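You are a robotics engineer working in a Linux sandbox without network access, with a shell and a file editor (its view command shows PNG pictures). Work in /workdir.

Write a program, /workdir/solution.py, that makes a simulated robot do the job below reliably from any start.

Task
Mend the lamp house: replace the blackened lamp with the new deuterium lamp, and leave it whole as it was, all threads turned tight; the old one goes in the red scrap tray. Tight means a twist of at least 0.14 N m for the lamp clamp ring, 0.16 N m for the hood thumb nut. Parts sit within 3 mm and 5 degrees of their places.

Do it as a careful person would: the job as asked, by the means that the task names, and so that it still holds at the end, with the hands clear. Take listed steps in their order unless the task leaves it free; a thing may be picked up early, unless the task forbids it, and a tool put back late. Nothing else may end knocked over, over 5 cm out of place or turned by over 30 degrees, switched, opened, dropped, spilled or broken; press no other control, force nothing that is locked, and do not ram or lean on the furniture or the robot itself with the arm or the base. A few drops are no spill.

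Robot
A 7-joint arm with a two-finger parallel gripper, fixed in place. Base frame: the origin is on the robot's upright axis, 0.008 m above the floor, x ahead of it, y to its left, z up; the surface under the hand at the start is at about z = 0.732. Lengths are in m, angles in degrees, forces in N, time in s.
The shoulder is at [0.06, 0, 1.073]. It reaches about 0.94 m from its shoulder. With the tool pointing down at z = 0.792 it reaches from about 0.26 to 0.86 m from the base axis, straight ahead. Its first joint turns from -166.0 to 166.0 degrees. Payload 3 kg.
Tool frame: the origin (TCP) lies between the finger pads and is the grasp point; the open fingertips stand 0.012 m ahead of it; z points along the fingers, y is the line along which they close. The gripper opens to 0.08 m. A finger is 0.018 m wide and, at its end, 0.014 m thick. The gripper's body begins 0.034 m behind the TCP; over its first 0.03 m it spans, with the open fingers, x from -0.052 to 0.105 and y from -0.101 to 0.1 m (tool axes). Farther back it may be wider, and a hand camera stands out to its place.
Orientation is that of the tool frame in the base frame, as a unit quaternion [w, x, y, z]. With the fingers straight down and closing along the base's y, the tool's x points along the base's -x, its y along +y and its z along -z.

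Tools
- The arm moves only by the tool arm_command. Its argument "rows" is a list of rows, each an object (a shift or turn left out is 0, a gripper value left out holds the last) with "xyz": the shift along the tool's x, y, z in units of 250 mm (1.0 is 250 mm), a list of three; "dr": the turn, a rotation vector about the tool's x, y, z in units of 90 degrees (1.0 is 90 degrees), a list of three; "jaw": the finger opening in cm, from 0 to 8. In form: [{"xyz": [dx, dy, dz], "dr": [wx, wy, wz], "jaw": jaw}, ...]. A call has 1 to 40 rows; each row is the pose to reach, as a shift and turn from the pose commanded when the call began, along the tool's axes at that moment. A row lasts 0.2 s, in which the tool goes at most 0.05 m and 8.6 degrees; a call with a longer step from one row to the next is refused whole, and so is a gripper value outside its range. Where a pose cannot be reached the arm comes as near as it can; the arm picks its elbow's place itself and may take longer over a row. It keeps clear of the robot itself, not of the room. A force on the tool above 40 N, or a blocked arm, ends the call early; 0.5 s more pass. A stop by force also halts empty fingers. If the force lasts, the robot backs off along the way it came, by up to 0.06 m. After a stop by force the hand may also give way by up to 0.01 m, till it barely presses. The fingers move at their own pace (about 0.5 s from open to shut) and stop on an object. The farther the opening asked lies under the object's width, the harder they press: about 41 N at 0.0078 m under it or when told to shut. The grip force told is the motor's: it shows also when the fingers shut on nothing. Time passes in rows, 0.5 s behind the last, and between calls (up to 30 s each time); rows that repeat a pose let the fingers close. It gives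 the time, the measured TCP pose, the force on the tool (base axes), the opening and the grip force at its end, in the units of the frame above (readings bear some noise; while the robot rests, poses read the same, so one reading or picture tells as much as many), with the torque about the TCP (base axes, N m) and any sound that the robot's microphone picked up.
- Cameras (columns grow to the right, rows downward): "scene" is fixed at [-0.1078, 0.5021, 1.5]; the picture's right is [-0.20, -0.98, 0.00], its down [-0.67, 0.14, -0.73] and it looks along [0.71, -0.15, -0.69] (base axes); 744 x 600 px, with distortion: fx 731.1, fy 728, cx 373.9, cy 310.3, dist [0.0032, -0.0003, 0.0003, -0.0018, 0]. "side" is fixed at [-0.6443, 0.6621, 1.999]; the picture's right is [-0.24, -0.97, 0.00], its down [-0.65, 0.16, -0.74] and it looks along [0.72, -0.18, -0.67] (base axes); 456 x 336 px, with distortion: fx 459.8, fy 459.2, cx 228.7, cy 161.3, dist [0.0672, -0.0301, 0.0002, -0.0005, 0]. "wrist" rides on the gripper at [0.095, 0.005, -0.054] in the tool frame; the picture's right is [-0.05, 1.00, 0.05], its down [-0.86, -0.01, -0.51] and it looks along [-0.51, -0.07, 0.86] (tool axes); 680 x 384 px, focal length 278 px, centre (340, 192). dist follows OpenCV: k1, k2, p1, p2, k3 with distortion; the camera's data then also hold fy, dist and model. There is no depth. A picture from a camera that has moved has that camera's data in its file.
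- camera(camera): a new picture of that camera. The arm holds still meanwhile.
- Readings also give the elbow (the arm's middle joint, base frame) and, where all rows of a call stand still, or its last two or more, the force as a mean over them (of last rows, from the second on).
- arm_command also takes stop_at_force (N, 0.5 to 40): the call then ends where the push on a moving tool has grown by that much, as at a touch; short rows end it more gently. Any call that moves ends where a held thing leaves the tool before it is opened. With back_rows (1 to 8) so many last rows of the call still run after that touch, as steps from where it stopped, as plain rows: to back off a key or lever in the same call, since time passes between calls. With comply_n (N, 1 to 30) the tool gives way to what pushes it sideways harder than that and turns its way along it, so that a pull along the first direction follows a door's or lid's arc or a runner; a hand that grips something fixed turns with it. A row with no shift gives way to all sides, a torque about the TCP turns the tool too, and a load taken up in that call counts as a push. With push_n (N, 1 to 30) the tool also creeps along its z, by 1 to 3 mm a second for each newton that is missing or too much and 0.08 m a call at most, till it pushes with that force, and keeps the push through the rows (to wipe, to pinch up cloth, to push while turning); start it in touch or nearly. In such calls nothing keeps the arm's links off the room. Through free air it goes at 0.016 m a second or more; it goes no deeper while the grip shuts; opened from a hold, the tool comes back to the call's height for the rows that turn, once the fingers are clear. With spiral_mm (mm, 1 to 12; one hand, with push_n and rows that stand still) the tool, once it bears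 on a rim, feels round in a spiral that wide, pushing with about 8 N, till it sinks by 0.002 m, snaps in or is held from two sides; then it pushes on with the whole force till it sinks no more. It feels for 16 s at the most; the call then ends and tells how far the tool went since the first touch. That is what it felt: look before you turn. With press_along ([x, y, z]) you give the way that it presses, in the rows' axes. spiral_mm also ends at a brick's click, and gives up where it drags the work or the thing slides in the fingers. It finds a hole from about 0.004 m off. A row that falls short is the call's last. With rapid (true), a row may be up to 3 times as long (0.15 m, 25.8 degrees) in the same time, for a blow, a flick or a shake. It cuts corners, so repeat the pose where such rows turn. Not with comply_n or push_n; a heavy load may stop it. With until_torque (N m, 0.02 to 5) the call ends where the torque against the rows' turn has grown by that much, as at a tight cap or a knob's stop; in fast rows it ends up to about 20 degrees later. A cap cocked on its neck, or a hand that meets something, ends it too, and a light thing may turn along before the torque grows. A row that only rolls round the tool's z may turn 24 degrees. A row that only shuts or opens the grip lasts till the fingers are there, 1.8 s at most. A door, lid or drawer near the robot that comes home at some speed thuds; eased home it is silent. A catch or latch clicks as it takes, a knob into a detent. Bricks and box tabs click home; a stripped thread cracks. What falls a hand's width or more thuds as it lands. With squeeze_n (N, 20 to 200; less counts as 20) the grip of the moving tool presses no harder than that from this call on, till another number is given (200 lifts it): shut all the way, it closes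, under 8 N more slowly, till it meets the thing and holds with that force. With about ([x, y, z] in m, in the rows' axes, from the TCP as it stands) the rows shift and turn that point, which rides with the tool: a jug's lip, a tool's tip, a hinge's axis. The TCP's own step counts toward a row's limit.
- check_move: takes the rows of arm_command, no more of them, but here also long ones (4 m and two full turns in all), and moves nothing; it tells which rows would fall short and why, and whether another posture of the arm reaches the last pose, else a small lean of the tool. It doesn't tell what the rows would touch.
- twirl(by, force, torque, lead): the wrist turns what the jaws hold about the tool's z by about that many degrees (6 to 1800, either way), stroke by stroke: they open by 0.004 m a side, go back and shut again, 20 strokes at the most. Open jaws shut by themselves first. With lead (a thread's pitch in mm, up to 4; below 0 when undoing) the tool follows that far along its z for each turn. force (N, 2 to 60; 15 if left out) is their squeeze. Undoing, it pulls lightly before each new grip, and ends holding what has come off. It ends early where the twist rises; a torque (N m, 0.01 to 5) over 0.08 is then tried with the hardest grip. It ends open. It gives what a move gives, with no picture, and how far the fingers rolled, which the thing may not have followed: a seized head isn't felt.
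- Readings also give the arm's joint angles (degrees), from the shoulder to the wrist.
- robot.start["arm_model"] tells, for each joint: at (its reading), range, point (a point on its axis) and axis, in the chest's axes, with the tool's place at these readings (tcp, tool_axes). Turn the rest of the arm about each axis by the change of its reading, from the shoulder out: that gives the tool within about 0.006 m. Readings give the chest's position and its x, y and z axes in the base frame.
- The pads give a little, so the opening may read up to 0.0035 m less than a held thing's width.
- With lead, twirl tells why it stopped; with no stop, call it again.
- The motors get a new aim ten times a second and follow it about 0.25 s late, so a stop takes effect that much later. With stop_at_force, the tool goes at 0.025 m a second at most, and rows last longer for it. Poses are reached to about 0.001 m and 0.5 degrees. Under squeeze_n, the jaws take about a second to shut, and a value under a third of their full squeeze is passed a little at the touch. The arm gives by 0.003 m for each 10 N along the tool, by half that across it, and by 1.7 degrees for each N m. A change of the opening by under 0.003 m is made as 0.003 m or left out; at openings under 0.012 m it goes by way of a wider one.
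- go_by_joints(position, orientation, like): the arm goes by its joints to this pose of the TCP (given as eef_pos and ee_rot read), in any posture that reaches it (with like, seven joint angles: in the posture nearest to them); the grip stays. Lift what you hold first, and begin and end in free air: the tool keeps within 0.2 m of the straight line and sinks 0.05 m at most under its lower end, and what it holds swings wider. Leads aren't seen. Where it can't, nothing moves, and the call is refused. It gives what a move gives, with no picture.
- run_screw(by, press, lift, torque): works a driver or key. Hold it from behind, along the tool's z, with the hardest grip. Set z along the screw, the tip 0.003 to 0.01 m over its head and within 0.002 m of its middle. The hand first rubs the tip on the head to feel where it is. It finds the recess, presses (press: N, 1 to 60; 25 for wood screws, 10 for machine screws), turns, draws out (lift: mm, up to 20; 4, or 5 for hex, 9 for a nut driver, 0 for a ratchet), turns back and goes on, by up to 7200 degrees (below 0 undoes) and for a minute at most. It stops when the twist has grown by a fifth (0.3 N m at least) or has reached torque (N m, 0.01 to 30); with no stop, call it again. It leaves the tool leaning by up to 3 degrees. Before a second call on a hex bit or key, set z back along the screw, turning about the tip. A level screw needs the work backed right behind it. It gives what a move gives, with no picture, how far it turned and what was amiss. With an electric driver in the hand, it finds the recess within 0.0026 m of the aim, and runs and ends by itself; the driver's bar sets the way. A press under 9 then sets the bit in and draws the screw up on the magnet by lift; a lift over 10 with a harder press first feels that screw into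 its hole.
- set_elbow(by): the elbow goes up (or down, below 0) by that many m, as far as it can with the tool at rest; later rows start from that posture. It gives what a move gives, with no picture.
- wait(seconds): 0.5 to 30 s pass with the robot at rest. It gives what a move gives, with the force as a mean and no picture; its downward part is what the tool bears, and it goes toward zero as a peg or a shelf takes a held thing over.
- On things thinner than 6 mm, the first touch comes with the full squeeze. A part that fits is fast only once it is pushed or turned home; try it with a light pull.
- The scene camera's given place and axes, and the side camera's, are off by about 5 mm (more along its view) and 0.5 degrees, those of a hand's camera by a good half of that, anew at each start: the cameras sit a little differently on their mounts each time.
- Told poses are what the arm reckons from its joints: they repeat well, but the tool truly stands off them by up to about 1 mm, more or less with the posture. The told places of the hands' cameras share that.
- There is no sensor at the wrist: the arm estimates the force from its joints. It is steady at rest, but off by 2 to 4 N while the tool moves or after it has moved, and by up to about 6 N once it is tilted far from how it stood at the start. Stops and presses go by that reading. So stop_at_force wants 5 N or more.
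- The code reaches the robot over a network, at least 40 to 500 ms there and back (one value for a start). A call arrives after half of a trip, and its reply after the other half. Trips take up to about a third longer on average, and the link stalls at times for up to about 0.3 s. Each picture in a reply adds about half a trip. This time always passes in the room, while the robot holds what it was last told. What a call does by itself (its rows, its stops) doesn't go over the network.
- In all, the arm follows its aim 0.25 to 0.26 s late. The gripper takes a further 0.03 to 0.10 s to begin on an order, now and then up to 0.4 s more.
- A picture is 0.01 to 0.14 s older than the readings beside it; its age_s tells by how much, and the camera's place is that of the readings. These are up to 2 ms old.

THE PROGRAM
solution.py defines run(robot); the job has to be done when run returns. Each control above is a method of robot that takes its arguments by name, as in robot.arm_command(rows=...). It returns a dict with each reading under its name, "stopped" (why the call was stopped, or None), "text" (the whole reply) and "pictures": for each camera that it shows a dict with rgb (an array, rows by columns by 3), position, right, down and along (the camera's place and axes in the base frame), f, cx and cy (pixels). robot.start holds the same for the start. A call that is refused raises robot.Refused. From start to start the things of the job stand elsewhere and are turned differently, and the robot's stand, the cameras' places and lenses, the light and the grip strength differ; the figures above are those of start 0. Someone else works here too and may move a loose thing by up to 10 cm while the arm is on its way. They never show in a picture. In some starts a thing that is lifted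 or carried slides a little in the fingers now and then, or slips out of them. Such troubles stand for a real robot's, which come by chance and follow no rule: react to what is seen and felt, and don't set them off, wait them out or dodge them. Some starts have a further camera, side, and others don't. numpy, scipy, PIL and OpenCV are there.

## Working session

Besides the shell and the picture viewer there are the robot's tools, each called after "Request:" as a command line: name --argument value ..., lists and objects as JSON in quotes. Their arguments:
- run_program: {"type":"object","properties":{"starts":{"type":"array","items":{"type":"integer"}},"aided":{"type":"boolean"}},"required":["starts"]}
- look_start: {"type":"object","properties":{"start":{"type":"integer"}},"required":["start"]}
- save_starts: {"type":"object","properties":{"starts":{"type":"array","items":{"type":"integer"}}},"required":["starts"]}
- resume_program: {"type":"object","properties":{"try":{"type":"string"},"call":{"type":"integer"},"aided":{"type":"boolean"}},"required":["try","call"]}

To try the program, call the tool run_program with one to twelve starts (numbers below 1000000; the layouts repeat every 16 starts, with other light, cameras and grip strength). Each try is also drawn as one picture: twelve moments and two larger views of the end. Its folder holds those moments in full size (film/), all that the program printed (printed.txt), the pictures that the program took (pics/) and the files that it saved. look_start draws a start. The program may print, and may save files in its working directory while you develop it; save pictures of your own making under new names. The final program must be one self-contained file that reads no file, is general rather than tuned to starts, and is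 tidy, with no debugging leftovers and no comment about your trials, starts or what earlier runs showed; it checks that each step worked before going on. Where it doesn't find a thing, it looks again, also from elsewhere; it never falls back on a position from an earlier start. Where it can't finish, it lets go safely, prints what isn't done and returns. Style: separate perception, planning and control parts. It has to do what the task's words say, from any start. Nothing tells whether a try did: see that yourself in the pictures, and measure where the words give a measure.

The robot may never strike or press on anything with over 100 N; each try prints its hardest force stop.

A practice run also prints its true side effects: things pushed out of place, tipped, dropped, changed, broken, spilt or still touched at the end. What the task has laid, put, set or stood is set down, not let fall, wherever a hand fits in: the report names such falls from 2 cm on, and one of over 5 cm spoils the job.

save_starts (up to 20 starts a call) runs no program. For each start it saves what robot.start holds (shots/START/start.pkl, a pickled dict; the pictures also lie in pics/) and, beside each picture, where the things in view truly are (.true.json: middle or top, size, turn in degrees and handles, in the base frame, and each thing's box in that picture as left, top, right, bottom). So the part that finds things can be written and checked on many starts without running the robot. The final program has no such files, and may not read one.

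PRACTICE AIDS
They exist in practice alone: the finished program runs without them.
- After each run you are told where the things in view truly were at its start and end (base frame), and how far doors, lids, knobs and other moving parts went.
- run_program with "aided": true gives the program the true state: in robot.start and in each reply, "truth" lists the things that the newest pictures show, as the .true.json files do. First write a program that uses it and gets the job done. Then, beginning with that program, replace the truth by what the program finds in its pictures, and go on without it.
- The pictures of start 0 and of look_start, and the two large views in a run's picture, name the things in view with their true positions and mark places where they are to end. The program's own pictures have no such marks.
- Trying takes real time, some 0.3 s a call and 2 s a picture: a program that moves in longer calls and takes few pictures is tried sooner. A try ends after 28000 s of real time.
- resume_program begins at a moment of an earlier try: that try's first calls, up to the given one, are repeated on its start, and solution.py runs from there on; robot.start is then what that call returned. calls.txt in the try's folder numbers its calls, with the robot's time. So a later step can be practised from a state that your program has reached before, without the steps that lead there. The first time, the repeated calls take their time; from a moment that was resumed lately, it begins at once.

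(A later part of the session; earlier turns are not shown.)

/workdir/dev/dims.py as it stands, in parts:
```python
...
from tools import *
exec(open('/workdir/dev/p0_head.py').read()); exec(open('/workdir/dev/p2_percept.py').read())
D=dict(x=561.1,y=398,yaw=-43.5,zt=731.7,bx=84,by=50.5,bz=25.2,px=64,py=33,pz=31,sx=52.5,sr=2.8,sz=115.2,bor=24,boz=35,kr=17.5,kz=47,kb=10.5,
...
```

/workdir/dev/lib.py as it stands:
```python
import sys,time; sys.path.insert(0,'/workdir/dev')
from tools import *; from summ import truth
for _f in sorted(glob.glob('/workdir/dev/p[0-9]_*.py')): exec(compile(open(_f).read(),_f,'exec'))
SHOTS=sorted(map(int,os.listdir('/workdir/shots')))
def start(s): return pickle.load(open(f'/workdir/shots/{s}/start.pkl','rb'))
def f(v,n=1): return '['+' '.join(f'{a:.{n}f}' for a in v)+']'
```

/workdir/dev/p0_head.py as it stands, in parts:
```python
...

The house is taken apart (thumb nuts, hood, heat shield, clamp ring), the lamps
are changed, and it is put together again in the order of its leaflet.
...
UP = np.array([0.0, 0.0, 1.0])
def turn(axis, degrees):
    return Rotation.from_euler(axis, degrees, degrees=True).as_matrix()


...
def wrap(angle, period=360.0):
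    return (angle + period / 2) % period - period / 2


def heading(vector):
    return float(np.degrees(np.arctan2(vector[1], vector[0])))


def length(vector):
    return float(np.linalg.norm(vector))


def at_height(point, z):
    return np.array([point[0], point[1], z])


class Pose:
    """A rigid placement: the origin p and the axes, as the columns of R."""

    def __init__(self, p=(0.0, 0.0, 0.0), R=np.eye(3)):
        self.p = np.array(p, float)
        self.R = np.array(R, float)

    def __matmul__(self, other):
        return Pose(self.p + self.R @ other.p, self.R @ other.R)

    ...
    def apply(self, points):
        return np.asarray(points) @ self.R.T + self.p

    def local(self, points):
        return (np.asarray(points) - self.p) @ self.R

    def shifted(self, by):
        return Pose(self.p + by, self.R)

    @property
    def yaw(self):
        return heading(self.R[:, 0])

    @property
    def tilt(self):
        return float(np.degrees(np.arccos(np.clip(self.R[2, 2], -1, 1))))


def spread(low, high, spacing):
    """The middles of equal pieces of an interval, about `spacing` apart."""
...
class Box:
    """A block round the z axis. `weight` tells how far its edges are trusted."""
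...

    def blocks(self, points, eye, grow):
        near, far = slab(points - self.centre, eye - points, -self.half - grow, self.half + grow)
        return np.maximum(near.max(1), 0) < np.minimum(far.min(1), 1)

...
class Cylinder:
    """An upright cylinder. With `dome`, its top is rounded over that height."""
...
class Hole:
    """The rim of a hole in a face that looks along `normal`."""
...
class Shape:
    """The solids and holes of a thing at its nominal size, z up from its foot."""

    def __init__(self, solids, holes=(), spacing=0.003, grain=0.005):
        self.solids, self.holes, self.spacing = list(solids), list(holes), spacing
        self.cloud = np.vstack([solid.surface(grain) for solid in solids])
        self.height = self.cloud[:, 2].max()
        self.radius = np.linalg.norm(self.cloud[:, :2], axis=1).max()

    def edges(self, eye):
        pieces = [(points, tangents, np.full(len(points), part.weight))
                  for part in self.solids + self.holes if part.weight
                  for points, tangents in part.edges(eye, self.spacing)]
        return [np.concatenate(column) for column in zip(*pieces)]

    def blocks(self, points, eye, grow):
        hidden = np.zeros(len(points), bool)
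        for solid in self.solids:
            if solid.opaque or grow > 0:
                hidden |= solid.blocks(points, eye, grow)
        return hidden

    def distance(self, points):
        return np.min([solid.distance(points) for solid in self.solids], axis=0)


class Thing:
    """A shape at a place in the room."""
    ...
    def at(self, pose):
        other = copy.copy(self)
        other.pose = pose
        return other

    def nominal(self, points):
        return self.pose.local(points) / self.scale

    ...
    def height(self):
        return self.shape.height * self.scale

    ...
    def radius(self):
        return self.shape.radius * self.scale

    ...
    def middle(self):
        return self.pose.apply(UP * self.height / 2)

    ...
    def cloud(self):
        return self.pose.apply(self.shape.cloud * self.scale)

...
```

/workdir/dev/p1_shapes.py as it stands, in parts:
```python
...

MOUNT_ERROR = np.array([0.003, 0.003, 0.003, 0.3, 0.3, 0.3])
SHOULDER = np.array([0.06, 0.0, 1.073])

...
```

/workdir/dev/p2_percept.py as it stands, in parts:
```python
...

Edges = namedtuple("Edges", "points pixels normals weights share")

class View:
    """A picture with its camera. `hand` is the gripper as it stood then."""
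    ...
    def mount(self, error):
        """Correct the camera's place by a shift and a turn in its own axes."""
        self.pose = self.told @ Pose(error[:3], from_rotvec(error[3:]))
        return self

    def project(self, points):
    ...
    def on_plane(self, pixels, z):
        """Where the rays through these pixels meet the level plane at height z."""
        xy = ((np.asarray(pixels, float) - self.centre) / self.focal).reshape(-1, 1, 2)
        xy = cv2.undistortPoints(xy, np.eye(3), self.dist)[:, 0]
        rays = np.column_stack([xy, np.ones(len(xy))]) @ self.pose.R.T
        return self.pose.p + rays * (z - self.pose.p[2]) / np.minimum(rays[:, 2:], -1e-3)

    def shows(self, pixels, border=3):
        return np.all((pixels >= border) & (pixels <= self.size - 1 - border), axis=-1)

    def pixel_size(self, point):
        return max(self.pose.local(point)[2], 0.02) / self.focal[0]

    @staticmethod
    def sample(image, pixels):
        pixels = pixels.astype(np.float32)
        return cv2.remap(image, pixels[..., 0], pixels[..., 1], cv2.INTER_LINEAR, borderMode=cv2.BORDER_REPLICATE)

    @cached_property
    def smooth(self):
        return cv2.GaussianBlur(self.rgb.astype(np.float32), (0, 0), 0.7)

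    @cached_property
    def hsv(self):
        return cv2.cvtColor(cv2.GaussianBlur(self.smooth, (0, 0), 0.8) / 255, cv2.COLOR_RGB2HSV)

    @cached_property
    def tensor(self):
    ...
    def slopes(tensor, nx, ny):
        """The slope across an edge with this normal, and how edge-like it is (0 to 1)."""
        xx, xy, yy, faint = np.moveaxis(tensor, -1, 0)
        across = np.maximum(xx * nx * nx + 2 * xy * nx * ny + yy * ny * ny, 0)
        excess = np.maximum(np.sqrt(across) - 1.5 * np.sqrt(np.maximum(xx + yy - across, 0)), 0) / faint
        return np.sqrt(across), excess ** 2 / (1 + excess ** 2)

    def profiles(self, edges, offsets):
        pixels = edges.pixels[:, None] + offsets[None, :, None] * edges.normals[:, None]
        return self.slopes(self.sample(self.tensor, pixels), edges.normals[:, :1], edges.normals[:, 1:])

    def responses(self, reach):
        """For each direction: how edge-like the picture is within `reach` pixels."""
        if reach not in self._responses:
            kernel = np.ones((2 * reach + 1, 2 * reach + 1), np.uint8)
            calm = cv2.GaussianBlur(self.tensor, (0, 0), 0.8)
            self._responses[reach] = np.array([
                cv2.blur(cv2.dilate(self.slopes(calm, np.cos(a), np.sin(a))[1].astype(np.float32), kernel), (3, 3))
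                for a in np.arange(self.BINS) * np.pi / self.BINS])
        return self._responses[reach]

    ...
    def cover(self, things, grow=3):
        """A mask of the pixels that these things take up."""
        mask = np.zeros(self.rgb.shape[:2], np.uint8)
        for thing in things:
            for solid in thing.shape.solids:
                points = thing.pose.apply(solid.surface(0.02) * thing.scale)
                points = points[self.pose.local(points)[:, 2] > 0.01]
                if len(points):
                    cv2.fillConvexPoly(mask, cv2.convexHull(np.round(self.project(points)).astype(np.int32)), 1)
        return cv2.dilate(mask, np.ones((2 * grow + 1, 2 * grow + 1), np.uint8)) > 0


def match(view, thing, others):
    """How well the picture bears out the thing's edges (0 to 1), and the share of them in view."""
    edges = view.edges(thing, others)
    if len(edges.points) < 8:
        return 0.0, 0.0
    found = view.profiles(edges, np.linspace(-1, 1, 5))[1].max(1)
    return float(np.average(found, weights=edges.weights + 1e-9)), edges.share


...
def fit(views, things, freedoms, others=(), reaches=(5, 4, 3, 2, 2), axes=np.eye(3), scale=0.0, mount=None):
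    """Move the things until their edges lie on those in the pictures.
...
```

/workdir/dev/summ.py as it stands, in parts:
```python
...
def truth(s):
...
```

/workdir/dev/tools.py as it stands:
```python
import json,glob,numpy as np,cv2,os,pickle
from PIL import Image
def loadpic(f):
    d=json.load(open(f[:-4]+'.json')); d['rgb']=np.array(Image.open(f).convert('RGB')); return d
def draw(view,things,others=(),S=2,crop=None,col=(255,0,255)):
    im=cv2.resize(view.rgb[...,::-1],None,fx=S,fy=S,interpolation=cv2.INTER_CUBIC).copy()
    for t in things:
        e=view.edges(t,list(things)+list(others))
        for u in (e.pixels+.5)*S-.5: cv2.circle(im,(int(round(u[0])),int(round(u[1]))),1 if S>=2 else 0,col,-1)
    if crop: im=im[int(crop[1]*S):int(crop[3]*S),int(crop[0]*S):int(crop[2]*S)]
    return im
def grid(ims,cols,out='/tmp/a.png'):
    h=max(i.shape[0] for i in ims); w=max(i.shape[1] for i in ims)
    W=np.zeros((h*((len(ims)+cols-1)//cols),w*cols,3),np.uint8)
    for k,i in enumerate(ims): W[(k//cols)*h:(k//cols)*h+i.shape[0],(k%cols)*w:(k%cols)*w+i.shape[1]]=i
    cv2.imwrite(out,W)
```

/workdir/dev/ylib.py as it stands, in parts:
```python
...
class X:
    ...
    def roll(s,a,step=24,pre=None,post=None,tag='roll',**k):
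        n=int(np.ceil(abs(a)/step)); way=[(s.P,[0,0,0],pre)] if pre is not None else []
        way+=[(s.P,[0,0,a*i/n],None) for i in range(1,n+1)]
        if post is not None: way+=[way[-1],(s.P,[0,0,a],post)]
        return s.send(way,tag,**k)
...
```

```bash
cd /workdir && python3 - <<'E'
p='/workdir/dev/p1_shapes.py'; s=open(p).read()
s=s.replace("""
MOUNT_ERROR =""","""LEAFLET = Shape([Box(0.227, 0.001, 0, 0.329)], spacing=0.008, grain=0.012)
LEAFLET_LEAN = 30
HOLDER = Shape([Box(0.034, 0.034, 0, 0.023)], [Hole(0.011, (0, 0, 0.023))])
TRAY = Shape([Box(0.058, 0.043, 0, 0.004, weight=0.2),
              *[Box(0.060, 0.002, 0.004, 0.030, y=y) for y in (-0.048, 0.048)],
              *[Box(0.002, 0.045, 0.004, 0.030, x=x) for x in (-0.063, 0.063)]])

MOUNT_ERROR =""")
open(p,'w').write(s)
E
cat > /tmp/t5.py <<'E'
exec(open('/workdir/dev/lib.py').read())
M={0:np.array([1.3e-3,-4.7e-3,.3e-3,.07,.02,.03]),6:np.array([1.09e-3,.99e-3,.62e-3,.08,.16,.06])}
ims=[]
for s in (0,6):
    a=sorted(glob.glob(f'runs/013_start{s}/pics/*wrist.png')); views=[View(loadpic(x)).mount(M[s]) for x in a[1:8]]
    T=truth(s); t=[x for x in T['red scrap tray'] if 'top' in x][0]; print(T['red scrap tray'])
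    zt=t['top'][2]-.004
    tray=Thing('tray',TRAY,Pose(at_height(t['top'],zt),turn('z',t['yaw'])))
    for v in views[:3]:
        u=v.project(tray.middle).astype(int); u=np.clip(u,100,v.size-100)
        ims.append(draw(v,[tray],S=3,crop=(u[0]-100,u[1]-100,u[0]+100,u[1]+100)))
grid(ims,3)
# pole
d=start(3); a=View(d['pictures']['scene']); b=View(d['pictures']['side'])
print(a.pose.p,b.pose.p,[f(b.on_plane([[72,158]],z)[0],2) for z in (.7,.74)],[f(a.on_plane([[610,590]],z)[0],2) for z in (.8,.9,1.,1.1,1.2)])
E
python3 /tmp/t5.py; grep -h step runs/013_start*/printed.txt | sed 's/   step//g' | cut -c1-260
```

```text
[{'name': 'red scrap tray', 'top': [0.753, 0.228, 0.736], 'size': [0.12, 0.09], 'yaw': -58.0}]
[{'name': 'red scrap tray', 'top': [0.805, 0.166, 0.743], 'size': [0.115, 0.089], 'yaw': -63.0}]
[-0.4716  0.1074  1.6988] [0.8477 0.3877 1.4192] ['[-0.21 0.16 0.70]', '[-0.15 0.17 0.74]'] ['[0.07 0.15 0.80]', '[0.01 0.15 0.90]', '[-0.05 0.14 1.00]', '[-0.11 0.14 1.10]', '[-0.17 0.13 1.20]']
 -20.6 0.41 0.0226 41.4; -23.7 0.48 0.0226 41.0; -26.3 0.55 0.0228 41.4; -29.3 0.58 0.0228 40.7; -32.7 0.44 0.023 40.5; -35.5 0.25 0.023 41.4; -38.7 0.28 0.0233 41.2; -41.6 0.24 0.0235 40.7;     hood thumb nut [0.523, 0.434, 0.849] -63.0 0 [0.841, 0.857]
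 -45.0 0.32 0.0235 40.7; -48.2 0.16 0.0235 40.8; -51.1 0.1 0.0233 41.0; -54.3 -0.05 0.0233 40.4; -57.2 0.04 0.0228 40.9; -60.3 0.03 0.0228 40.9; -62.9 0.26 0.0228 40.6; -65.3 0.54 0.0228 41.0;     hood thumb nut [0.523, 0.434, 0.849] -63.0 0 [0.841, 0.857]
 20.1 0.21 0.0222 43.3; 17.0 0.16 0.0222 42.9; 14.3 0.32 0.0222 43.1; 11.3 0.38 0.0222 43.2; 8.0 0.23 0.0225 42.8; 4.9 0.23 0.0228 42.8; 1.9 0.02 0.0228 42.9; -1.5 -0.07 0.0231 42.8;     hood thumb nut [0.562, 0.367, 0.855] -58.0 0 [0.846, 0.863]
 -4.6 0.06 0.0231 43.2; -7.5 0.04 0.0231 43.1; -10.8 -0.08 0.0228 43.2; -13.6 -0.2 0.0228 43.1; -16.8 -0.05 0.0225 43.5; -19.7 -0.25 0.0222 42.9; -22.3 -0.06 0.0222 43.4; -24.9 0.06 0.0222 42.7;     hood thumb nut [0.562, 0.367, 0.855] -58.0 0 [0.846, 0.863]
```

View /tmp/a.png

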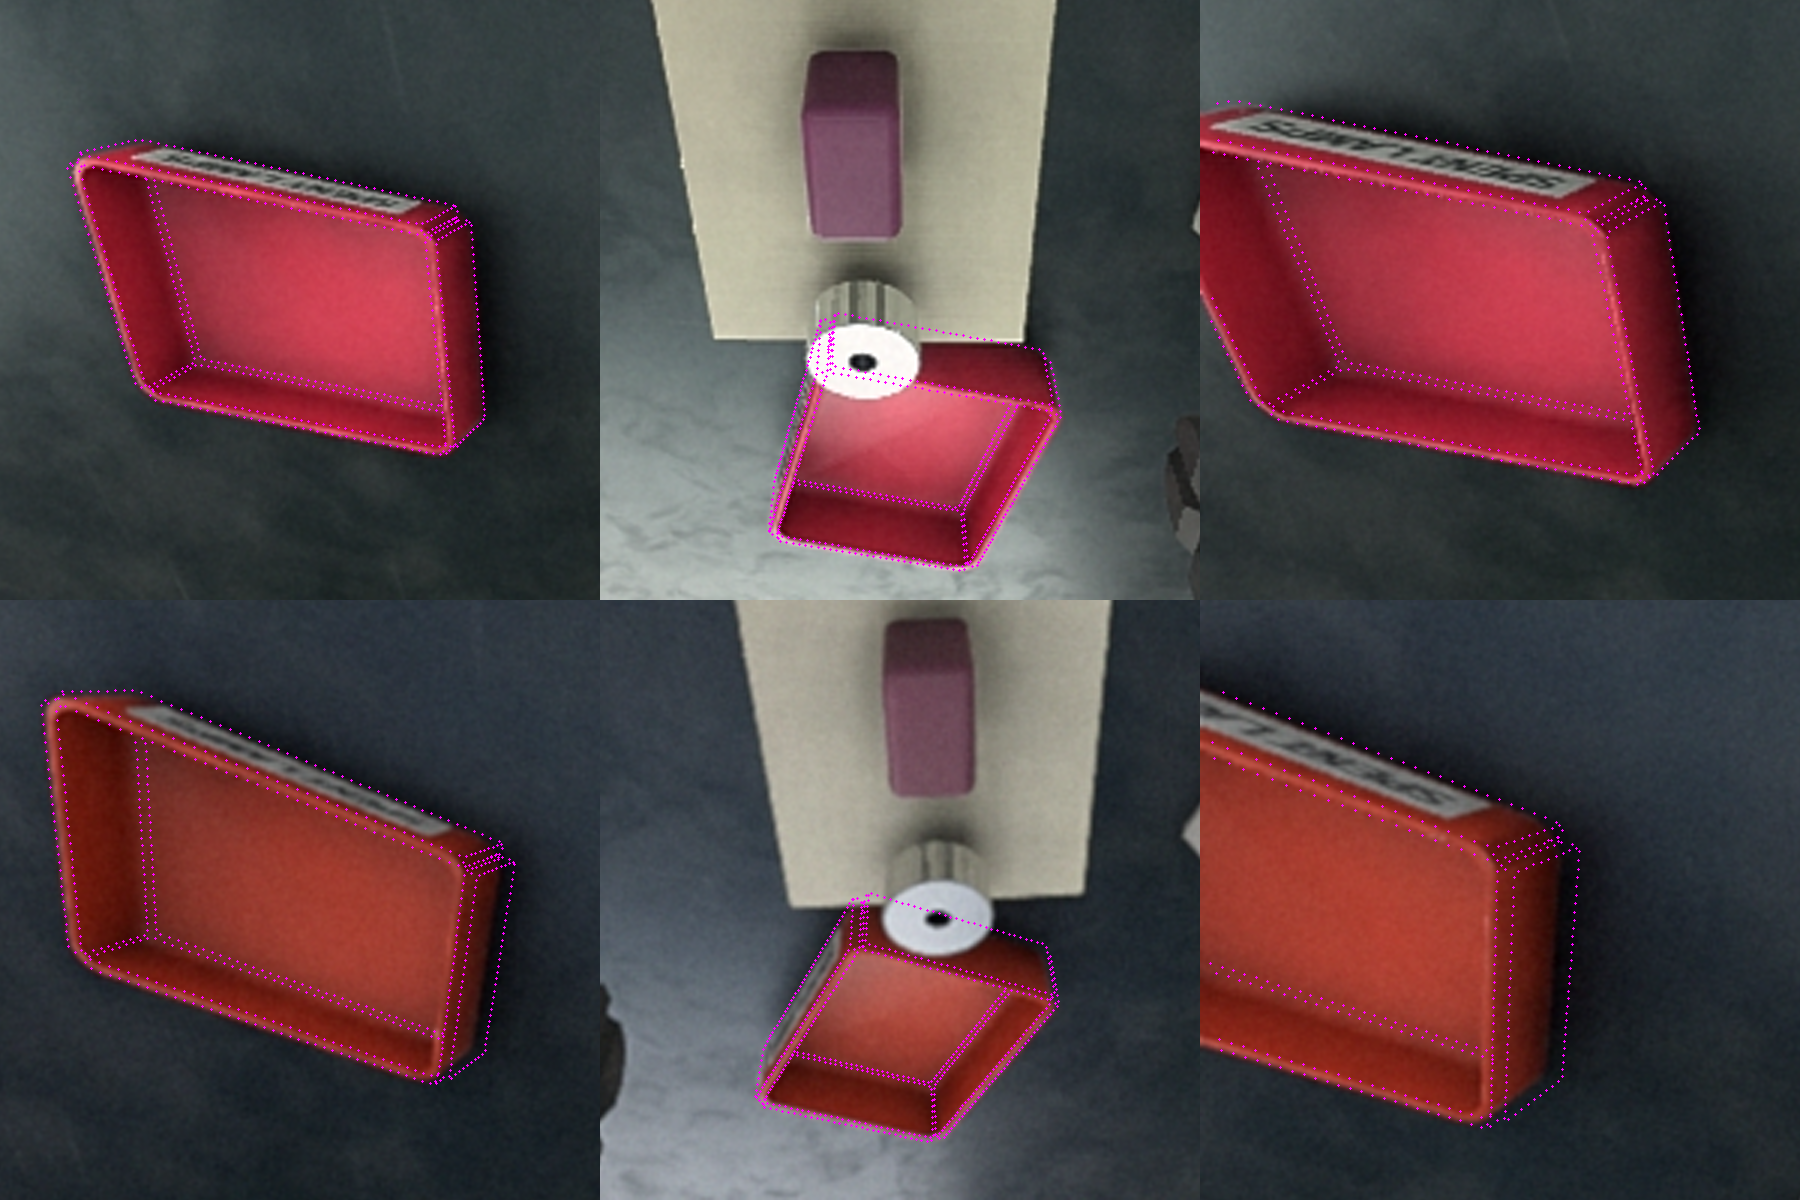

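```bash
cd /workdir && python3 - <<'E'
p='/workdir/dev/p0_head.py'; s=open(p).read()
s=s.replace('''    """The solids and holes of a thing at its nominal size, z up from its foot."""

    def __init__(self, solids, holes=(), spacing=0.003, grain=0.005):
        self.solids, self.holes, self.spacing = list(solids), list(holes), spacing
''','''    """The solids and holes of a thing at its nominal size, z up from its foot.

    It looks the same after a turn by `period` about z (0: after any turn).
    `rests` are the turns into the other postures in which it can lie, and
    `colour` is its hue, the spread of that, and its least saturation.
    """

    def __init__(self, solids, holes=(), period=0, rests=(), colour=None, spacing=0.003, grain=0.005):
        self.solids, self.holes, self.spacing = list(solids), list(holes), spacing
        self.period, self.rests, self.colour = period, list(rests), colour
''')
s=s.replace('''    def nominal(self, points):
''','''    def resting(self, R, place):
        """Turned to R, with its middle over `place` and its lowest point at that height."""
        turned = self.at(Pose(R=R))
        return self.at(Pose(place - at_height(turned.middle, turned.bottom), R))

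    def postures(self, place, step=15):
        """All the ways in which it can stand or lie there."""
        turns = [turn("z", yaw) for yaw in np.arange(0, self.shape.period or 1, step)]
        turns += [turn("z", yaw) @ R for R in self.shape.rests
                  for yaw in np.arange(0, 360 if abs(R[2, 2]) < 0.99 else self.shape.period or 1, step)]
        return [self.resting(R, place) for R in turns]

    def nominal(self, points):
''')
s=s.replace('''    def blocks(self, points, eye, grow):
        return self.shape.blocks(self.nominal''','''    @property
    def bottom(self):
        return self.cloud[:, 2].min()

    @property
    def top(self):
        return self.cloud[:, 2].max()

    def blocks(self, points, eye, grow):
        return self.shape.blocks(self.nominal''')
s=s.replace('''class Pose:
''','''def angle_between(a, b):
    return float(np.degrees(np.arccos(np.clip(a @ b, -1, 1))))


class Pose:
''')
s=s.replace("        return float(np.degrees(np.arccos(np.clip(self.R[2, 2], -1, 1))))","        return angle_between(self.R[:, 2], UP)")
open(p,'w').write(s)

p='/workdir/dev/p2_percept.py'; s=open(p).read()
s=s.replace('''    @cached_property
    def tensor(self):''','''    def coloured(self, colour):
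        hue, leeway, saturation = colour
        return (np.abs(wrap(self.hsv[..., 0] - hue)) < leeway) & (self.hsv[..., 1] > saturation)

    @cached_property
    def dark(self):
        """A mask of the wide dark areas, such as the bare table."""
        grey = self.smooth.mean(2).astype(np.uint8)
        mask = cv2.threshold(grey, 0, 1, cv2.THRESH_BINARY_INV | cv2.THRESH_OTSU)[1]
        return cv2.morphologyEx(mask, cv2.MORPH_OPEN, np.ones((13, 13), np.uint8)) > 0

    @cached_property
    def tensor(self):''')
s=s.replace('''        return cv2.dilate(mask, np.ones((2 * grow + 1, 2 * grow + 1), np.uint8)) > 0


def match(view, thing, others):
    """How well the picture bears out the thing's edges (0 to 1), and the share of them in view."""
    edges = view.edges(thing, others)
    if len(edges.points) < 8:
        return 0.0, 0.0
    found = view.profiles(edges, np.linspace(-1, 1, 5))[1].max(1)
    return float(np.average(found, weights=edges.weights + 1e-9)), edges.share
''','''        return grown(mask, grow) > 0

    def lines(self, things, grow=2):
        """A mask of the pixels on the edges of these things."""
        mask = np.zeros(self.rgb.shape[:2], np.uint8)
        for thing in things:
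            x, y = np.round(self.edges(thing, things).pixels).astype(int).T
            mask[y, x] = 1
        return grown(mask, grow) > 0


def grown(image, pixels):
    return cv2.dilate(image.astype(np.float32), np.ones((2 * pixels + 1, 2 * pixels + 1), np.uint8))


def match(view, thing, others):
    """How well the picture bears out the thing's edges and colour, from 0 to 1."""
    edges = view.edges(thing, others)
    if len(edges.points) < 8:
        return 0.0
    found = view.profiles(edges, np.linspace(-1, 1, 5))[1].max(1)
    score = np.average(found, weights=edges.weights + 1e-9) * min(1, edges.share / 0.3)
    if thing.shape.colour:
        score *= min(1, view.coloured(thing.shape.colour)[view.cover([thing], 0)].mean() / 0.1)
    return float(score)
''')
s=s.replace('''            kernel = np.ones((2 * reach + 1, 2 * reach + 1), np.uint8)
''','').replace("cv2.blur(cv2.dilate(self.slopes(calm, np.cos(a), np.sin(a))[1].astype(np.float32), kernel), (3, 3))","cv2.blur(grown(self.slopes(calm, np.cos(a), np.sin(a))[1], reach), (3, 3))")
open(p,'w').write(s)
E
cat > dev/p1_shapes.py <<'E'
# =============================================================================
# The things and the hand, at their nominal sizes
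# =============================================================================

STUD_X, STUD_TOP = 0.0524, 0.115
BASE_TOP, PLATE_TOP, SOCKET_TOP, HOOD_TOP = 0.0248, 0.0309, 0.0465, 0.1096
TRAY_FLOOR = 0.004
LEAFLET_LEAN = 30
TABLE_ABOUT = 0.74

ON_SIDE, UPSIDE_DOWN = turn("y", 90), turn("y", 180)

BASE = Shape([Box(0.0831, 0.050, 0, BASE_TOP, weight=0.4), Box(0.0624, 0.0315, BASE_TOP, PLATE_TOP),
              Cylinder(0.0238, PLATE_TOP, 0.0359), Cylinder(0.0176, 0.0359, SOCKET_TOP),
              *[Cylinder(0.0028, PLATE_TOP, STUD_TOP, x=x) for x in (-STUD_X, STUD_X)]],
             [Hole(0.0124, (0, 0, SOCKET_TOP))], period=180)
HOOD = Shape([Box(0.0679, 0.0368, 0, 0.0848), Box(0.0148, 0.0083, 0.0848, 0.105, weight=0.5)],
             [Hole(0.0039, (x, 0, 0.0848)) for x in (-STUD_X, STUD_X)], period=180, rests=[turn("x", 90), ON_SIDE])
NUT = Shape([Cylinder(0.0117, 0, 0.0166)], [Hole(0.003, (0, 0, 0.0166)), Hole(0.003, (0, 0, 0), -UP)],
            rests=[ON_SIDE], spacing=0.0015)
SHIELD = Shape([Cylinder(0.0275, 0, 0.0703)],
               [Hole(0.0075, (0, 0, 0.0703)), Hole(0.0255, (0, 0, 0), -UP),
                *[Hole(0.0056, turn("z", a) @ (0.0272, 0, 0.0433), turn("z", a)[:, 0]) for a in (0, 90, 180, 270)]],
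               period=90, rests=[ON_SIDE, UPSIDE_DOWN])
RING = Shape([Cylinder(0.0224, 0, 0.0185)], [Hole(0.0144, (0, 0, 0.0185)), Hole(0.0185, (0, 0, 0), -UP)],
             rests=[ON_SIDE, UPSIDE_DOWN], colour=(42, 25, 0.3), spacing=0.002)
NEW_LAMP, OLD_LAMP = (Shape([Cylinder(0.0095, 0, 0.012), Cylinder(0.0169, 0.012, 0.015),
                             Cylinder(0.0135, 0.015, 0.0634, dome=0.009, opaque=dark)],
                            rests=[turn("y", 95)], spacing=0.002) for dark in (False, True))
CLOSED_HOUSE = Shape([Box(0.0831, 0.050, 0, BASE_TOP), Box(0.0679, 0.0368, BASE_TOP, HOOD_TOP),
                      Box(0.0148, 0.0083, HOOD_TOP, 0.130, weight=0.5),
                      *[Cylinder(0.0117, HOOD_TOP, 0.127, weight=0.5, x=x) for x in (-STUD_X, STUD_X)]], period=180)
LEAFLET = Shape([Box(0.227, 0.001, 0, 0.329)], spacing=0.008, grain=0.012)
HOLDER = Shape([Box(0.034, 0.034, 0, 0.023)], [Hole(0.011, (0, 0, 0.023))], period=90, colour=(210, 30, 0.48))
TRAY = Shape([Box(0.057, 0.042, 0, TRAY_FLOOR, weight=0.2),
              *[Box(0.058, 0.001, TRAY_FLOOR, 0.029, y=y) for y in (-0.046, 0.046)],
              *[Box(0.001, 0.043, TRAY_FLOOR, 0.029, x=x) for x in (-0.061, 0.061)]], period=180, colour=(0, 22, 0.5))

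# How each part is handled: where its foot sits in the house, how far above its
# foot it is gripped and how hard, from what lean it settles when it is let go,
# and its thread: the pitch, the height where it begins, and the twist of "tight".
Part = namedtuple("Part", "shape seat grip squeeze settles thread", defaults=[None])
Thread = namedtuple("Thread", "pitch top tight")
PARTS = {
    "left nut": Part(NUT, (-STUD_X, 0, HOOD_TOP), 0.015, 42, 25, Thread(0.001, STUD_TOP, 0.16)),
    "right nut": Part(NUT, (STUD_X, 0, HOOD_TOP), 0.015, 42, 25, Thread(0.001, STUD_TOP, 0.16)),
    "hood": Part(HOOD, (0, 0, BASE_TOP), 0.099, 42, 12),
    "heat shield": Part(SHIELD, (0, 0, PLATE_TOP), 0.060, 30, 15),
    "clamp ring": Part(RING, (0, 0, 0.0415), 0.0215, 28, 25, Thread(0.0015, SOCKET_TOP, 0.14)),
    "old lamp": Part(OLD_LAMP, (0, 0, 0.0354), 0.046, 20, 6),
    "new lamp": Part(NEW_LAMP, (0, 0, 0.0354), 0.046, 20, 6),
}

SHOULDER = np.array([0.06, 0.0, 1.073])


@lru_cache(maxsize=None)
def hand_shape(gap_mm):
    """The gripper with its camera and the wrist behind it, in the tool frame."""
    inner = gap_mm / 2000
    fingers = [Box(half_x, thick / 2, z0, z1, y=side * (inner + thick / 2)) for side in (-1, 1)
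               for half_x, thick, z0, z1 in ((0.009, 0.015, -0.008, 0.012), (0.011, 0.028, -0.034, -0.008))]
    return Shape([*fingers, Box(0.019, 0.101, -0.055, -0.034), Box(0.032, 0.104, -0.105, -0.055),
                  Box(0.013, 0.018, -0.09, -0.045, x=-0.04), Box(0.021, 0.03, -0.085, -0.04, x=0.089, opaque=False),
                  Box(0.04, 0.015, -0.13, -0.07, x=0.06), Cylinder(0.05, -0.30, -0.105)], grain=0.03)


def hand_at(tool, gap):
    return Thing("hand", hand_shape(round(gap * 1000)), tool)


def fingers_at(tool, gap):
    """The part of the hand that its own camera sees."""
    return Thing("hand", Shape(hand_at(tool, gap).shape.solids[:4], grain=0.03), tool)


E
sed -i 's/, x=0.089, opaque=False)/, x=0.089)/' dev/p1_shapes.py
python3 - <<'E'
p='/workdir/dev/p2_percept.py'; s=open(p).read()
s=s.replace('''Edges = namedtuple''','''MOUNT_ERROR = np.array([0.003, 0.003, 0.003, 0.3, 0.3, 0.3])
SEEN = 0.55

# Freedoms of a fit: standard deviations of the three shifts and the three turns.
FIXED = (0, 0, 0, 0, 0, 0)
SLIDING = (0.01, 0.01, 0, 0, 0, 10)
LEVEL = (0.01, 0.01, 0.004, 0, 0, 10)
LOOSE = (0.01, 0.01, 0.004, 4, 4, 10)
BETWEEN_FINGERS = (0.003, 0.0003, 0.002, 0.3, 4, 0.5)

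Edges = namedtuple''')
open(p,'w').write(s)
E
cat > dev/p3_search.py <<'E'
def best_fit(views, guesses, freedom, others, **options):
    """Fit each guess; the best match, and the thing that has it."""
    fits = []
    for guess in guesses:
        thing = guess.at(guess.pose)
        fit(views, [thing], [freedom], others, **options)
        fits.append((np.mean([match(view, thing, others) for view in views]), thing))
    return max(fits, key=lambda find: find[0], default=(0.0, None))


def lattice(half, step):
    """Level shifts on a square grid."""
    ticks = np.arange(-int(half / step), int(half / step) + 1) * step
    return np.array([(x, y, 0.0) for x in ticks for y in ticks])


def scan(view, thing, half, reach, hidden=None, others=None):
    """Slide the thing over a level square: its best score there, and the thing at that place."""
    edges = view.edges(thing, others)
    if len(edges.points) < 8:
        return 0.0, thing
    some = np.linspace(0, len(edges.points) - 1, min(len(edges.points), 90)).astype(int)
    normals, weights = edges.normals[some], edges.weights[some]
    bins = np.round(np.arctan2(normals[:, 1], normals[:, 0]) / np.pi * View.BINS).astype(int) % View.BINS
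    shifts = lattice(half, max(1.5 * reach * view.pixel_size(thing.middle), half / 16))
    pixels = np.round(view.project(edges.points[some] + shifts[:, None])).astype(int)
    x, y = np.moveaxis(np.clip(pixels, 0, view.size - 1), -1, 0)
    seen = weights * (view.shows(pixels) if hidden is None else view.shows(pixels) & ~hidden[y, x])
    scores = np.sum(view.responses(reach)[bins, y, x] * seen, 1) / np.maximum(seen.sum(1), 0.6 * weights.sum())
    return scores.max(), thing.at(thing.pose.shifted(shifts[scores.argmax()]))


def search(view, thing, places, cell, hidden=None, count=8):
    """The likeliest postures of the thing in the squares round these places, grouped by where they are."""
    finds = []
    for place, guess in itertools.product(places, thing.postures(np.zeros(3))):
        guess = guess.at(guess.pose.shifted(place))
        reach = int(np.clip(0.1 * thing.radius / view.pixel_size(guess.middle), 1, 3))
        finds.append(scan(view, guess, 0.6 * cell, reach, hidden))
    groups = []
    for _, found in sorted(finds, key=lambda find: -find[0])[:20 * count]:
        group = next((group for group in groups if length(group[0].middle - found.middle) < 0.025), None)
        if group is None:
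            groups.append([found])
        elif len(group) < 5:
            group.append(found)
    return groups[:count]


def outreach(point):
    return length((point - SHOULDER)[:2])


def busy_places(view, mask, level, height, cell):
    """The middles of the squares of a level surface over which the mask shows something."""
    pixels = np.argwhere(mask)[::2, ::-1]
    if not len(pixels):
        return []
    cells, counts = np.unique(np.round(view.on_plane(pixels, level + height)[:, :2] / cell), axis=0, return_counts=True)
    places = [at_height(middle, level) for middle in cells[counts > 5] * cell]
    return [place for place in places if 0.22 < outreach(place) < 1.0]


class Sight:
    """What is known of the room, kept up to date from pictures."""

    def __init__(self, robot, arm):
        self.robot, self.arm = robot, arm
        self.mounts = {"wrist": np.zeros(6), "scene": np.zeros(6)}
        self.level = TABLE_ABOUT
        self.table = np.zeros((0, 3))
        self.things = {}
        self.lost = {}

    def picture(self, camera="wrist"):
        reply = self.robot.camera(camera=camera)
        self.arm.read(reply)
        hand = (fingers_at if camera == "wrist" else hand_at)(self.arm.pose, self.arm.gap)
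        return View(reply["pictures"][camera], hand).mount(self.mounts[camera])

    # What is where

    def note(self, thing):
        self.lost.pop(thing.name, None)
        self.things[thing.name] = thing

    def lose(self, thing):
        self.things.pop(thing.name, None)
        self.lost[thing.name] = thing

    def others(self, thing):
        """Everything that may hide this thing."""
        carried = [self.arm.load] if self.arm.held else []
        return [other for other in [*self.things.values(), *carried] if other.name != thing.name]

    def seated(self, name):
        """The part as it sits in the house."""
        base = self.things["base"]
        return Thing(name, PARTS[name].shape, base.pose @ Pose(np.multiply(PARTS[name].seat, base.scale)), base.scale)

    def in_house(self, thing):
        """Whether this is a part at its seat, or somewhere on its thread."""
        if thing.name not in PARTS:
            return False
        off = thing.pose.p - self.seated(thing.name).pose.p
        return length(off[:2]) < 0.003 and thing.pose.tilt < 6 and off[2] < (0.008 if PARTS[thing.name].thread else 0.003)

    # The house and the room

    def find_house(self, view):
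        """The closed house as this picture shows it, or None."""
        house = Thing("base", CLOSED_HOUSE, Pose())
        places = busy_places(view, ~view.dark & (grown(view.dark, 25) > 0), self.level, house.height / 2, 0.12)
        guesses = itertools.chain(*search(view, house, places, 0.12, count=4))
        score, house = best_fit([view], guesses, LEVEL, (), reaches=(7, 6, 5, 4, 3, 2), scale=0.03)
        if score < 0.7:
            return None
        facing = house.pose.R[:, 1] @ (house.pose.p - SHOULDER) > 0
        return house if facing else house.at(house.pose @ Pose(R=turn("z", 180)))

    def find_leaflet(self, view):
        """Look for the leaflet that stands behind the house."""
        house = [thing for thing in self.things.values() if thing.name != "leaflet"]
        behind = self.things["base"].pose @ Pose((0, 0.18, 0))
        guesses = [Thing("leaflet", LEAFLET, behind @ Pose(R=turn("z", yaw) @ turn("x", -LEAFLET_LEAN)), size)
                   for yaw in range(-45, 46, 5) for size in np.arange(0.8, 1.11, 0.05)]
        hidden = view.cover([*house, view.hand])
        finds = sorted((scan(view, guess, 0.15, 4, hidden) for guess in guesses), key=lambda find: -find[0])
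        score, leaflet = best_fit([view], [thing for _, thing in finds[:8]], SLIDING, house,
                                  reaches=(10, 8, 6, 4, 3, 2), scale=0.05)
        if score > SEEN:
            self.note(leaflet)

    def measure_house(self, views, house):
        """Fit the house and the hand camera's mounting to views from all round; the match of the parts."""
        _, house = best_fit(views[:1], [scan(views[0], house, 0.04, 3)[1]], LEVEL, (), reaches=(8, 6, 5, 4, 3, 2))
        mount = fit(views, [house], [LEVEL], reaches=(16, 14, 12, 10, 8, 6, 4), scale=0.02, mount=self.mounts["wrist"])
        self.note(Thing("base", BASE, house.pose, house.scale))
        outside = [self.things["base"], *map(self.seated, ("hood", "left nut", "right nut"))]
        self.mounts["wrist"] = fit(views, outside, [LEVEL] * 4, reaches=(6, 5, 4, 3, 2, 2), scale=0.01, mount=mount)
        base, hood, left, right = outside
        self.level = hood.pose.p[2] - BASE_TOP * base.scale
        base.pose = Pose(at_height((left.pose.p + right.pose.p) / 2, self.level),
                         turn("z", heading(right.pose.p - left.pose.p)))
        for part in [hood, left, right, *map(self.seated, ("heat shield", "clamp ring", "old lamp"))]:
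            self.note(part)
        return min(np.mean([match(view, part, outside) for view in views]) for part in outside[1:])

    def correct_height(self, rise):
        """Everything is higher by this much than the hand camera made it: so is that camera."""
        self.mounts["wrist"][:3] += self.picture().pose.R.T @ (rise * UP)
        self.level += rise
        for thing in self.things.values():
            thing.pose = thing.pose.shifted(rise * UP)

    def align_scene(self, view):
        """Correct the fixed camera's place by the house."""
        base = self.things["base"]
        house = Thing("base", CLOSED_HOUSE, base.pose, base.scale)
        score, shown = best_fit([view], [scan(view, house, 0.04, 3)[1]], SLIDING, ())
        if score > 0.7:
            self.mounts["scene"][:3] += view.pose.R.T @ (house.pose.p - shown.pose.p)
            view.mount(self.mounts["scene"])
        return score > 0.7

    def map_table(self, views):
        """Keep the points round the house at which some picture shows the table."""
        points = self.things["base"].pose.p + lattice(0.6, 0.02)
        bare = np.zeros(len(points), bool)
        for view in views:
            pixels = np.round(view.project(points)).astype(int)
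            shown = view.shows(pixels)
            bare[shown] |= (view.dark | view.cover(self.things.values(), 8))[pixels[shown, 1], pixels[shown, 0]]
        self.table = points[bare]

    # Loose things

    def surfaces(self, thing):
        """The raised surfaces on which a thing may have come to lie: each with its middle and its radius."""
        heights = {"base": PLATE_TOP, "hood": HOOD_TOP - BASE_TOP, "tray": TRAY_FLOOR, "holder": 0.015}
        return [(other.pose.apply(UP * heights[other.name] * other.scale), other.radius)
                for other in self.others(thing) if other.name in heights]

    def finds(self, view, thing, near=None):
        """Where this picture may show the thing: matches and placed things, the best first."""
        others = self.others(thing)
        cell = max(0.05, 1.5 * thing.radius)
        clue = view.coloured(thing.shape.colour) if thing.shape.colour else view.responses(1).max(0) > 0.7
        hidden = view.cover([*others, view.hand])
        places = busy_places(view, clue & ~hidden & (grown(view.dark, 12) > 0), self.level, thing.height / 3, cell)
        areas = [(places, hidden)]
        if thing.name in PARTS:
            hidden = view.lines(others) | view.cover([view.hand])
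            areas.append(([place for middle, radius in self.surfaces(thing)
                           for place in busy_places(view, clue & ~hidden, middle[2], thing.height / 3, cell)
                           if length(place - middle) < radius + cell / 2], hidden))
        finds = []
        for places, hidden in areas:
            places = [place for place in places if near is None or length((place - near)[:2]) < cell + 0.02]
            finds += [best_fit([view], group, SLIDING, others, reaches=(4, 3, 2, 2), scale=0.03 * (thing.name not in PARTS))
                      for group in search(view, thing, places, cell, hidden, count=4)]
        return sorted((find for find in finds if find[0] > SEEN), key=lambda find: -find[0])

    def track(self, view, thing, freedom=SLIDING):
        """The thing as this picture shows it near its known place, or None."""
        others = self.others(thing)
        score, found = best_fit([view], [thing, scan(view, thing, 0.02, 2, others=others)[1]], freedom, others)
        return found if score > SEEN else None


E
cat > /tmp/t6.py <<'E'
exec(open('/workdir/dev/lib.py').read())
class A: held=None
for s in SHOTS[int(sys.argv[1])::2]:
    d=start(s); tool=Pose(d['eef_pos'],Rotation.from_quat(np.roll(d['ee_rot'],-1)).as_matrix())
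    v=View(d['pictures']['scene'],hand_at(tool,.08)); T=truth(s); h=T['lamp hood'][0]; t0=time.time()
    S=Sight(None,A); house=S.find_house(v); t1=time.time()
    S.level=h['foot_top_z'][0]-.025; tp=at_height(h['centre'],S.level); out=f'{s} house {length(house.pose.p-tp)*1e3:.0f} {wrap(house.pose.yaw-h["yaw"]):.0f}'
    S.note(Thing('base',BASE,Pose(tp,turn('z',h['yaw'])),h['size'][0]/.136))
    for n in('hood','left nut','right nut'): S.note(S.seated(n))
    out+=f' {S.align_scene(v)}'; S.find_leaflet(v); out+=f" leaf {match(v,S.things['leaflet'],S.others(S.things['leaflet'])):.2f}"
    for n,sh,tn in(('tray',TRAY,'red scrap tray'),('holder',HOLDER,'lamp holder'),('new lamp',NEW_LAMP,'new deuterium lamp')):
        F=S.finds(v,Thing(n,sh,Pose(),S.things['base'].scale)); out+=f' | {n} {f([x for x,_ in F],2)}'
        if F:
            S.note(F[0][1]); t=T.get(tn,[{}])[0]; c=t.get('top',t.get('centre'))
            if c: out+=f' e={length((F[0][1].middle-c)[:2])*1e3:.0f}'+(f' a={wrap(F[0][1].pose.yaw-t["yaw"],180):.0f}' if n=='tray' else f' tilt={F[0][1].pose.tilt:.0f}')
    print(out,f't={t1-t0:.1f}+{time.time()-t1:.1f}',flush=True)
E
export OMP_NUM_THREADS=1; python3 /tmp/t6.py 0 > /tmp/o0 2>&1 & python3 /tmp/t6.py 1 > /tmp/o1 2>&1; wait; cat /tmp/o0 /tmp/o1 | sort -n
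```

```text
0 house 17 1 True leaf 0.98 | tray [0.82] e=3 a=1 | holder [0.96] | new lamp [0.80 0.77 0.75 0.57] e=2 tilt=0 t=3.2+16.9
1 house 12 -0 True leaf 0.98 | tray [0.80] e=8 a=0 | holder [0.90] | new lamp [0.78 0.78 0.76 0.68 0.62 0.61 0.60] e=1 tilt=0 t=3.5+19.2
2 house 8 0 True leaf 0.97 | tray [0.80] e=1 a=3 | holder [0.95] | new lamp [0.72 0.71 0.66 0.63 0.59] e=2 tilt=95 t=2.6+17.5
3 house 14 -1 True leaf 0.99 | tray [0.85] e=3 a=-0 | holder [0.97] | new lamp [0.85 0.83 0.79 0.73 0.60 0.57 0.57 0.56] e=2 tilt=0 t=2.8+25.9
4 house 9 -0 True leaf 0.95 | tray [0.83] e=2 a=-0 | holder [0.94] e=2 tilt=0 | new lamp [0.87 0.84 0.68 0.66] e=20 tilt=0 t=3.3+21.8
5 house 16 -0 True leaf 0.95 | tray [0.83] e=4 a=-0 | holder [0.95] e=1 tilt=0 | new lamp [0.86 0.85 0.74 0.70 0.68 0.66 0.64] e=23 tilt=95 t=2.6+19.7
6 house 4 -0 True leaf 0.99 | tray [0.82] e=2 a=3 | holder [0.96] | new lamp [0.86 0.74 0.72 0.62 0.61 0.58] e=1 tilt=0 t=2.6+19.6
7 house 23 -0 True leaf 0.99 | tray [0.80] e=4 a=0 | holder [0.94] e=2 tilt=0 | new lamp [0.83 0.82 0.71 0.62 0.61 0.58 0.56 0.56] e=4 tilt=0 t=2.8+16.3
8 house 12 -0 True leaf 0.99 | tray [0.88] e=1 a=1 | holder [0.99] | new lamp [0.91 0.63 0.57 0.55 0.55] e=1 tilt=0 t=3.4+25.9
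9 house 11 -1 True leaf 0.98 | tray [0.84] e=7 a=0 | holder [0.94] | new lamp [0.84 0.83 0.80 0.78 0.65 0.63] e=18 tilt=0 t=3.2+22.2
10 house 18 0 True leaf 0.99 | tray [0.83] e=11 a=1 | holder [0.96] e=4 tilt=0 | new lamp [0.92 0.90 0.76 0.74 0.71 0.59] e=9 tilt=0 t=3.2+27.4
11 house 17 0 True leaf 0.84 | tray [0.89 0.57 0.57] e=8 a=1 | holder [0.96] | new lamp [0.80 0.69 0.69 0.65] e=3 tilt=0 t=4.2+28.5
12 house 11 0 True leaf 0.99 | tray [0.85] e=3 a=2 | holder [0.98] | new lamp [0.84 0.79 0.72 0.65 0.64 0.63] e=2 tilt=0 t=3.6+26.0
13 house 16 -0 True leaf 0.98 | tray [0.81] e=4 a=0 | holder [0.89] | new lamp [0.81 0.69 0.66 0.63 0.58 0.56] e=2 tilt=0 t=3.0+23.8
14 house 11 0 True leaf 0.98 | tray [0.87] e=2 a=0 | holder [0.96] | new lamp [0.87 0.84 0.76 0.65 0.59] e=3 tilt=0 t=3.0+23.5
15 house 13 -0 True leaf 0.99 | tray [0.86] e=1 a=1 | holder [0.95] | new lamp [0.86 0.85 0.75 0.68 0.60 0.58 0.58] e=2 tilt=0 t=2.8+18.1
16 house 13 0 True leaf 0.97 | tray [0.87] e=1 a=-0 | holder [0.96] e=3 tilt=0 | new lamp [0.88 0.66 0.57 0.56] e=2 tilt=0 t=3.1+25.5
17 house 6 1 True leaf 0.98 | tray [0.85] e=3 a=-0 | holder [0.94] | new lamp [0.82 0.75 0.67 0.66] e=1 tilt=0 t=3.7+22.0
18 house 16 0 True leaf 0.97 | tray [0.85] e=1 a=1 | holder [0.95] e=1 tilt=0 | new lamp [0.83 0.67 0.66 0.66 0.64 0.60 0.57] e=342 tilt=95 t=3.5+27.3
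19 house 13 0 True leaf 0.99 | tray [0.84] e=4 a=1 | holder [0.98] | new lamp [0.72 0.70 0.65 0.65 0.60 0.56] e=2 tilt=0 t=3.7+25.8
20 house 13 -0 True leaf 0.99 | tray [0.83] e=3 a=-2 | holder [0.95] | new lamp [0.86 0.85 0.79 0.75 0.58] e=28 tilt=0 t=3.7+26.0
21 house 24 0 True leaf 0.98 | tray [0.81 0.66] e=9 a=0 | holder [0.97] | new lamp [0.78 0.75 0.75 0.72 0.64 0.61] e=8 tilt=0 t=3.2+20.0
22 house 6 -1 True leaf 0.97 | tray [0.83] e=3 a=1 | holder [0.99] | new lamp [0.85 0.57 0.56 0.56] e=2 tilt=0 t=4.0+25.3
23 house 7 -1 True leaf 0.99 | tray [0.88 0.68] e=4 a=2 | holder [0.99] | new lamp [0.83 0.77 0.67 0.61] e=5 tilt=0 t=3.4+25.7
24 house 9 -0 True leaf 1.00 | tray [0.87 0.62] e=2 a=2 | holder [0.96] | new lamp [0.91 0.89 0.75 0.70 0.62 0.58] e=11 tilt=0 t=3.3+24.8
25 house 12 0 True leaf 0.96 | tray [0.84] e=3 a=1 | holder [0.94] | new lamp [0.83 0.82 0.82 0.78 0.64 0.62] e=16 tilt=0 t=3.6+19.6
26 house 17 -1 True leaf 0.99 | tray [0.83] e=3 a=-0 | holder [0.95] e=3 tilt=0 | new lamp [0.92 0.79 0.61 0.60] e=3 tilt=0 t=2.6+21.5
27 house 10 -0 True leaf 0.99 | tray [0.86] e=3 a=-0 | holder [0.98] e=2 tilt=0 | new lamp [0.85 0.75 0.69 0.69 0.61] e=4 tilt=0 t=3.7+21.7
28 house 10 1 True leaf 0.99 | tray [0.83] e=3 a=1 | holder [0.89] | new lamp [0.84 0.71 0.67 0.66 0.58 0.56] e=2 tilt=0 t=3.2+18.0
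29 house 14 0 True leaf 0.98 | tray [0.82] e=2 a=0 | holder [0.91] | new lamp [0.85 0.77 0.75 0.62 0.62 0.60 0.57] e=2 tilt=0 t=2.7+18.9
30 house 12 0 True leaf 0.96 | tray [0.76] e=5 a=-2 | holder [0.95] | new lamp [0.86 0.79 0.71 0.64 0.62 0.61 0.58 0.57] e=6 tilt=0 t=3.5+32.8
31 house 12 -0 True leaf 0.98 | tray [0.85] e=2 a=3 | holder [] | new lamp [0.84 0.68 0.67 0.58] e=1 tilt=0 t=3.4+26.9
34 house 20 -0 True leaf 0.90 | tray [0.82] e=7 a=0 | holder [0.95] | new lamp [0.82 0.74 0.72 0.71 0.67 0.66 0.61 0.57] e=373 tilt=95 t=3.6+31.3
50 house 10 0 True leaf 0.99 | tray [0.84] e=7 a=1 | holder [0.96] | new lamp [0.76 0.75 0.74 0.74 0.64 0.57] e=585 tilt=95 t=3.7+29.7
1002 house 11 -1 True leaf 0.99 | tray [0.85] e=3 a=0 | holder [0.97] e=1 tilt=0 | new lamp [0.88 0.87 0.82 0.68 0.63 0.59 0.57] e=20 tilt=0 t=3.3+24.1
5007 house 8 0 True leaf 0.99 | tray [0.84] e=1 a=1 | holder [0.99] | new lamp [0.88 0.71 0.67 0.62 0.59] e=1 tilt=0 t=2.7+22.2
```

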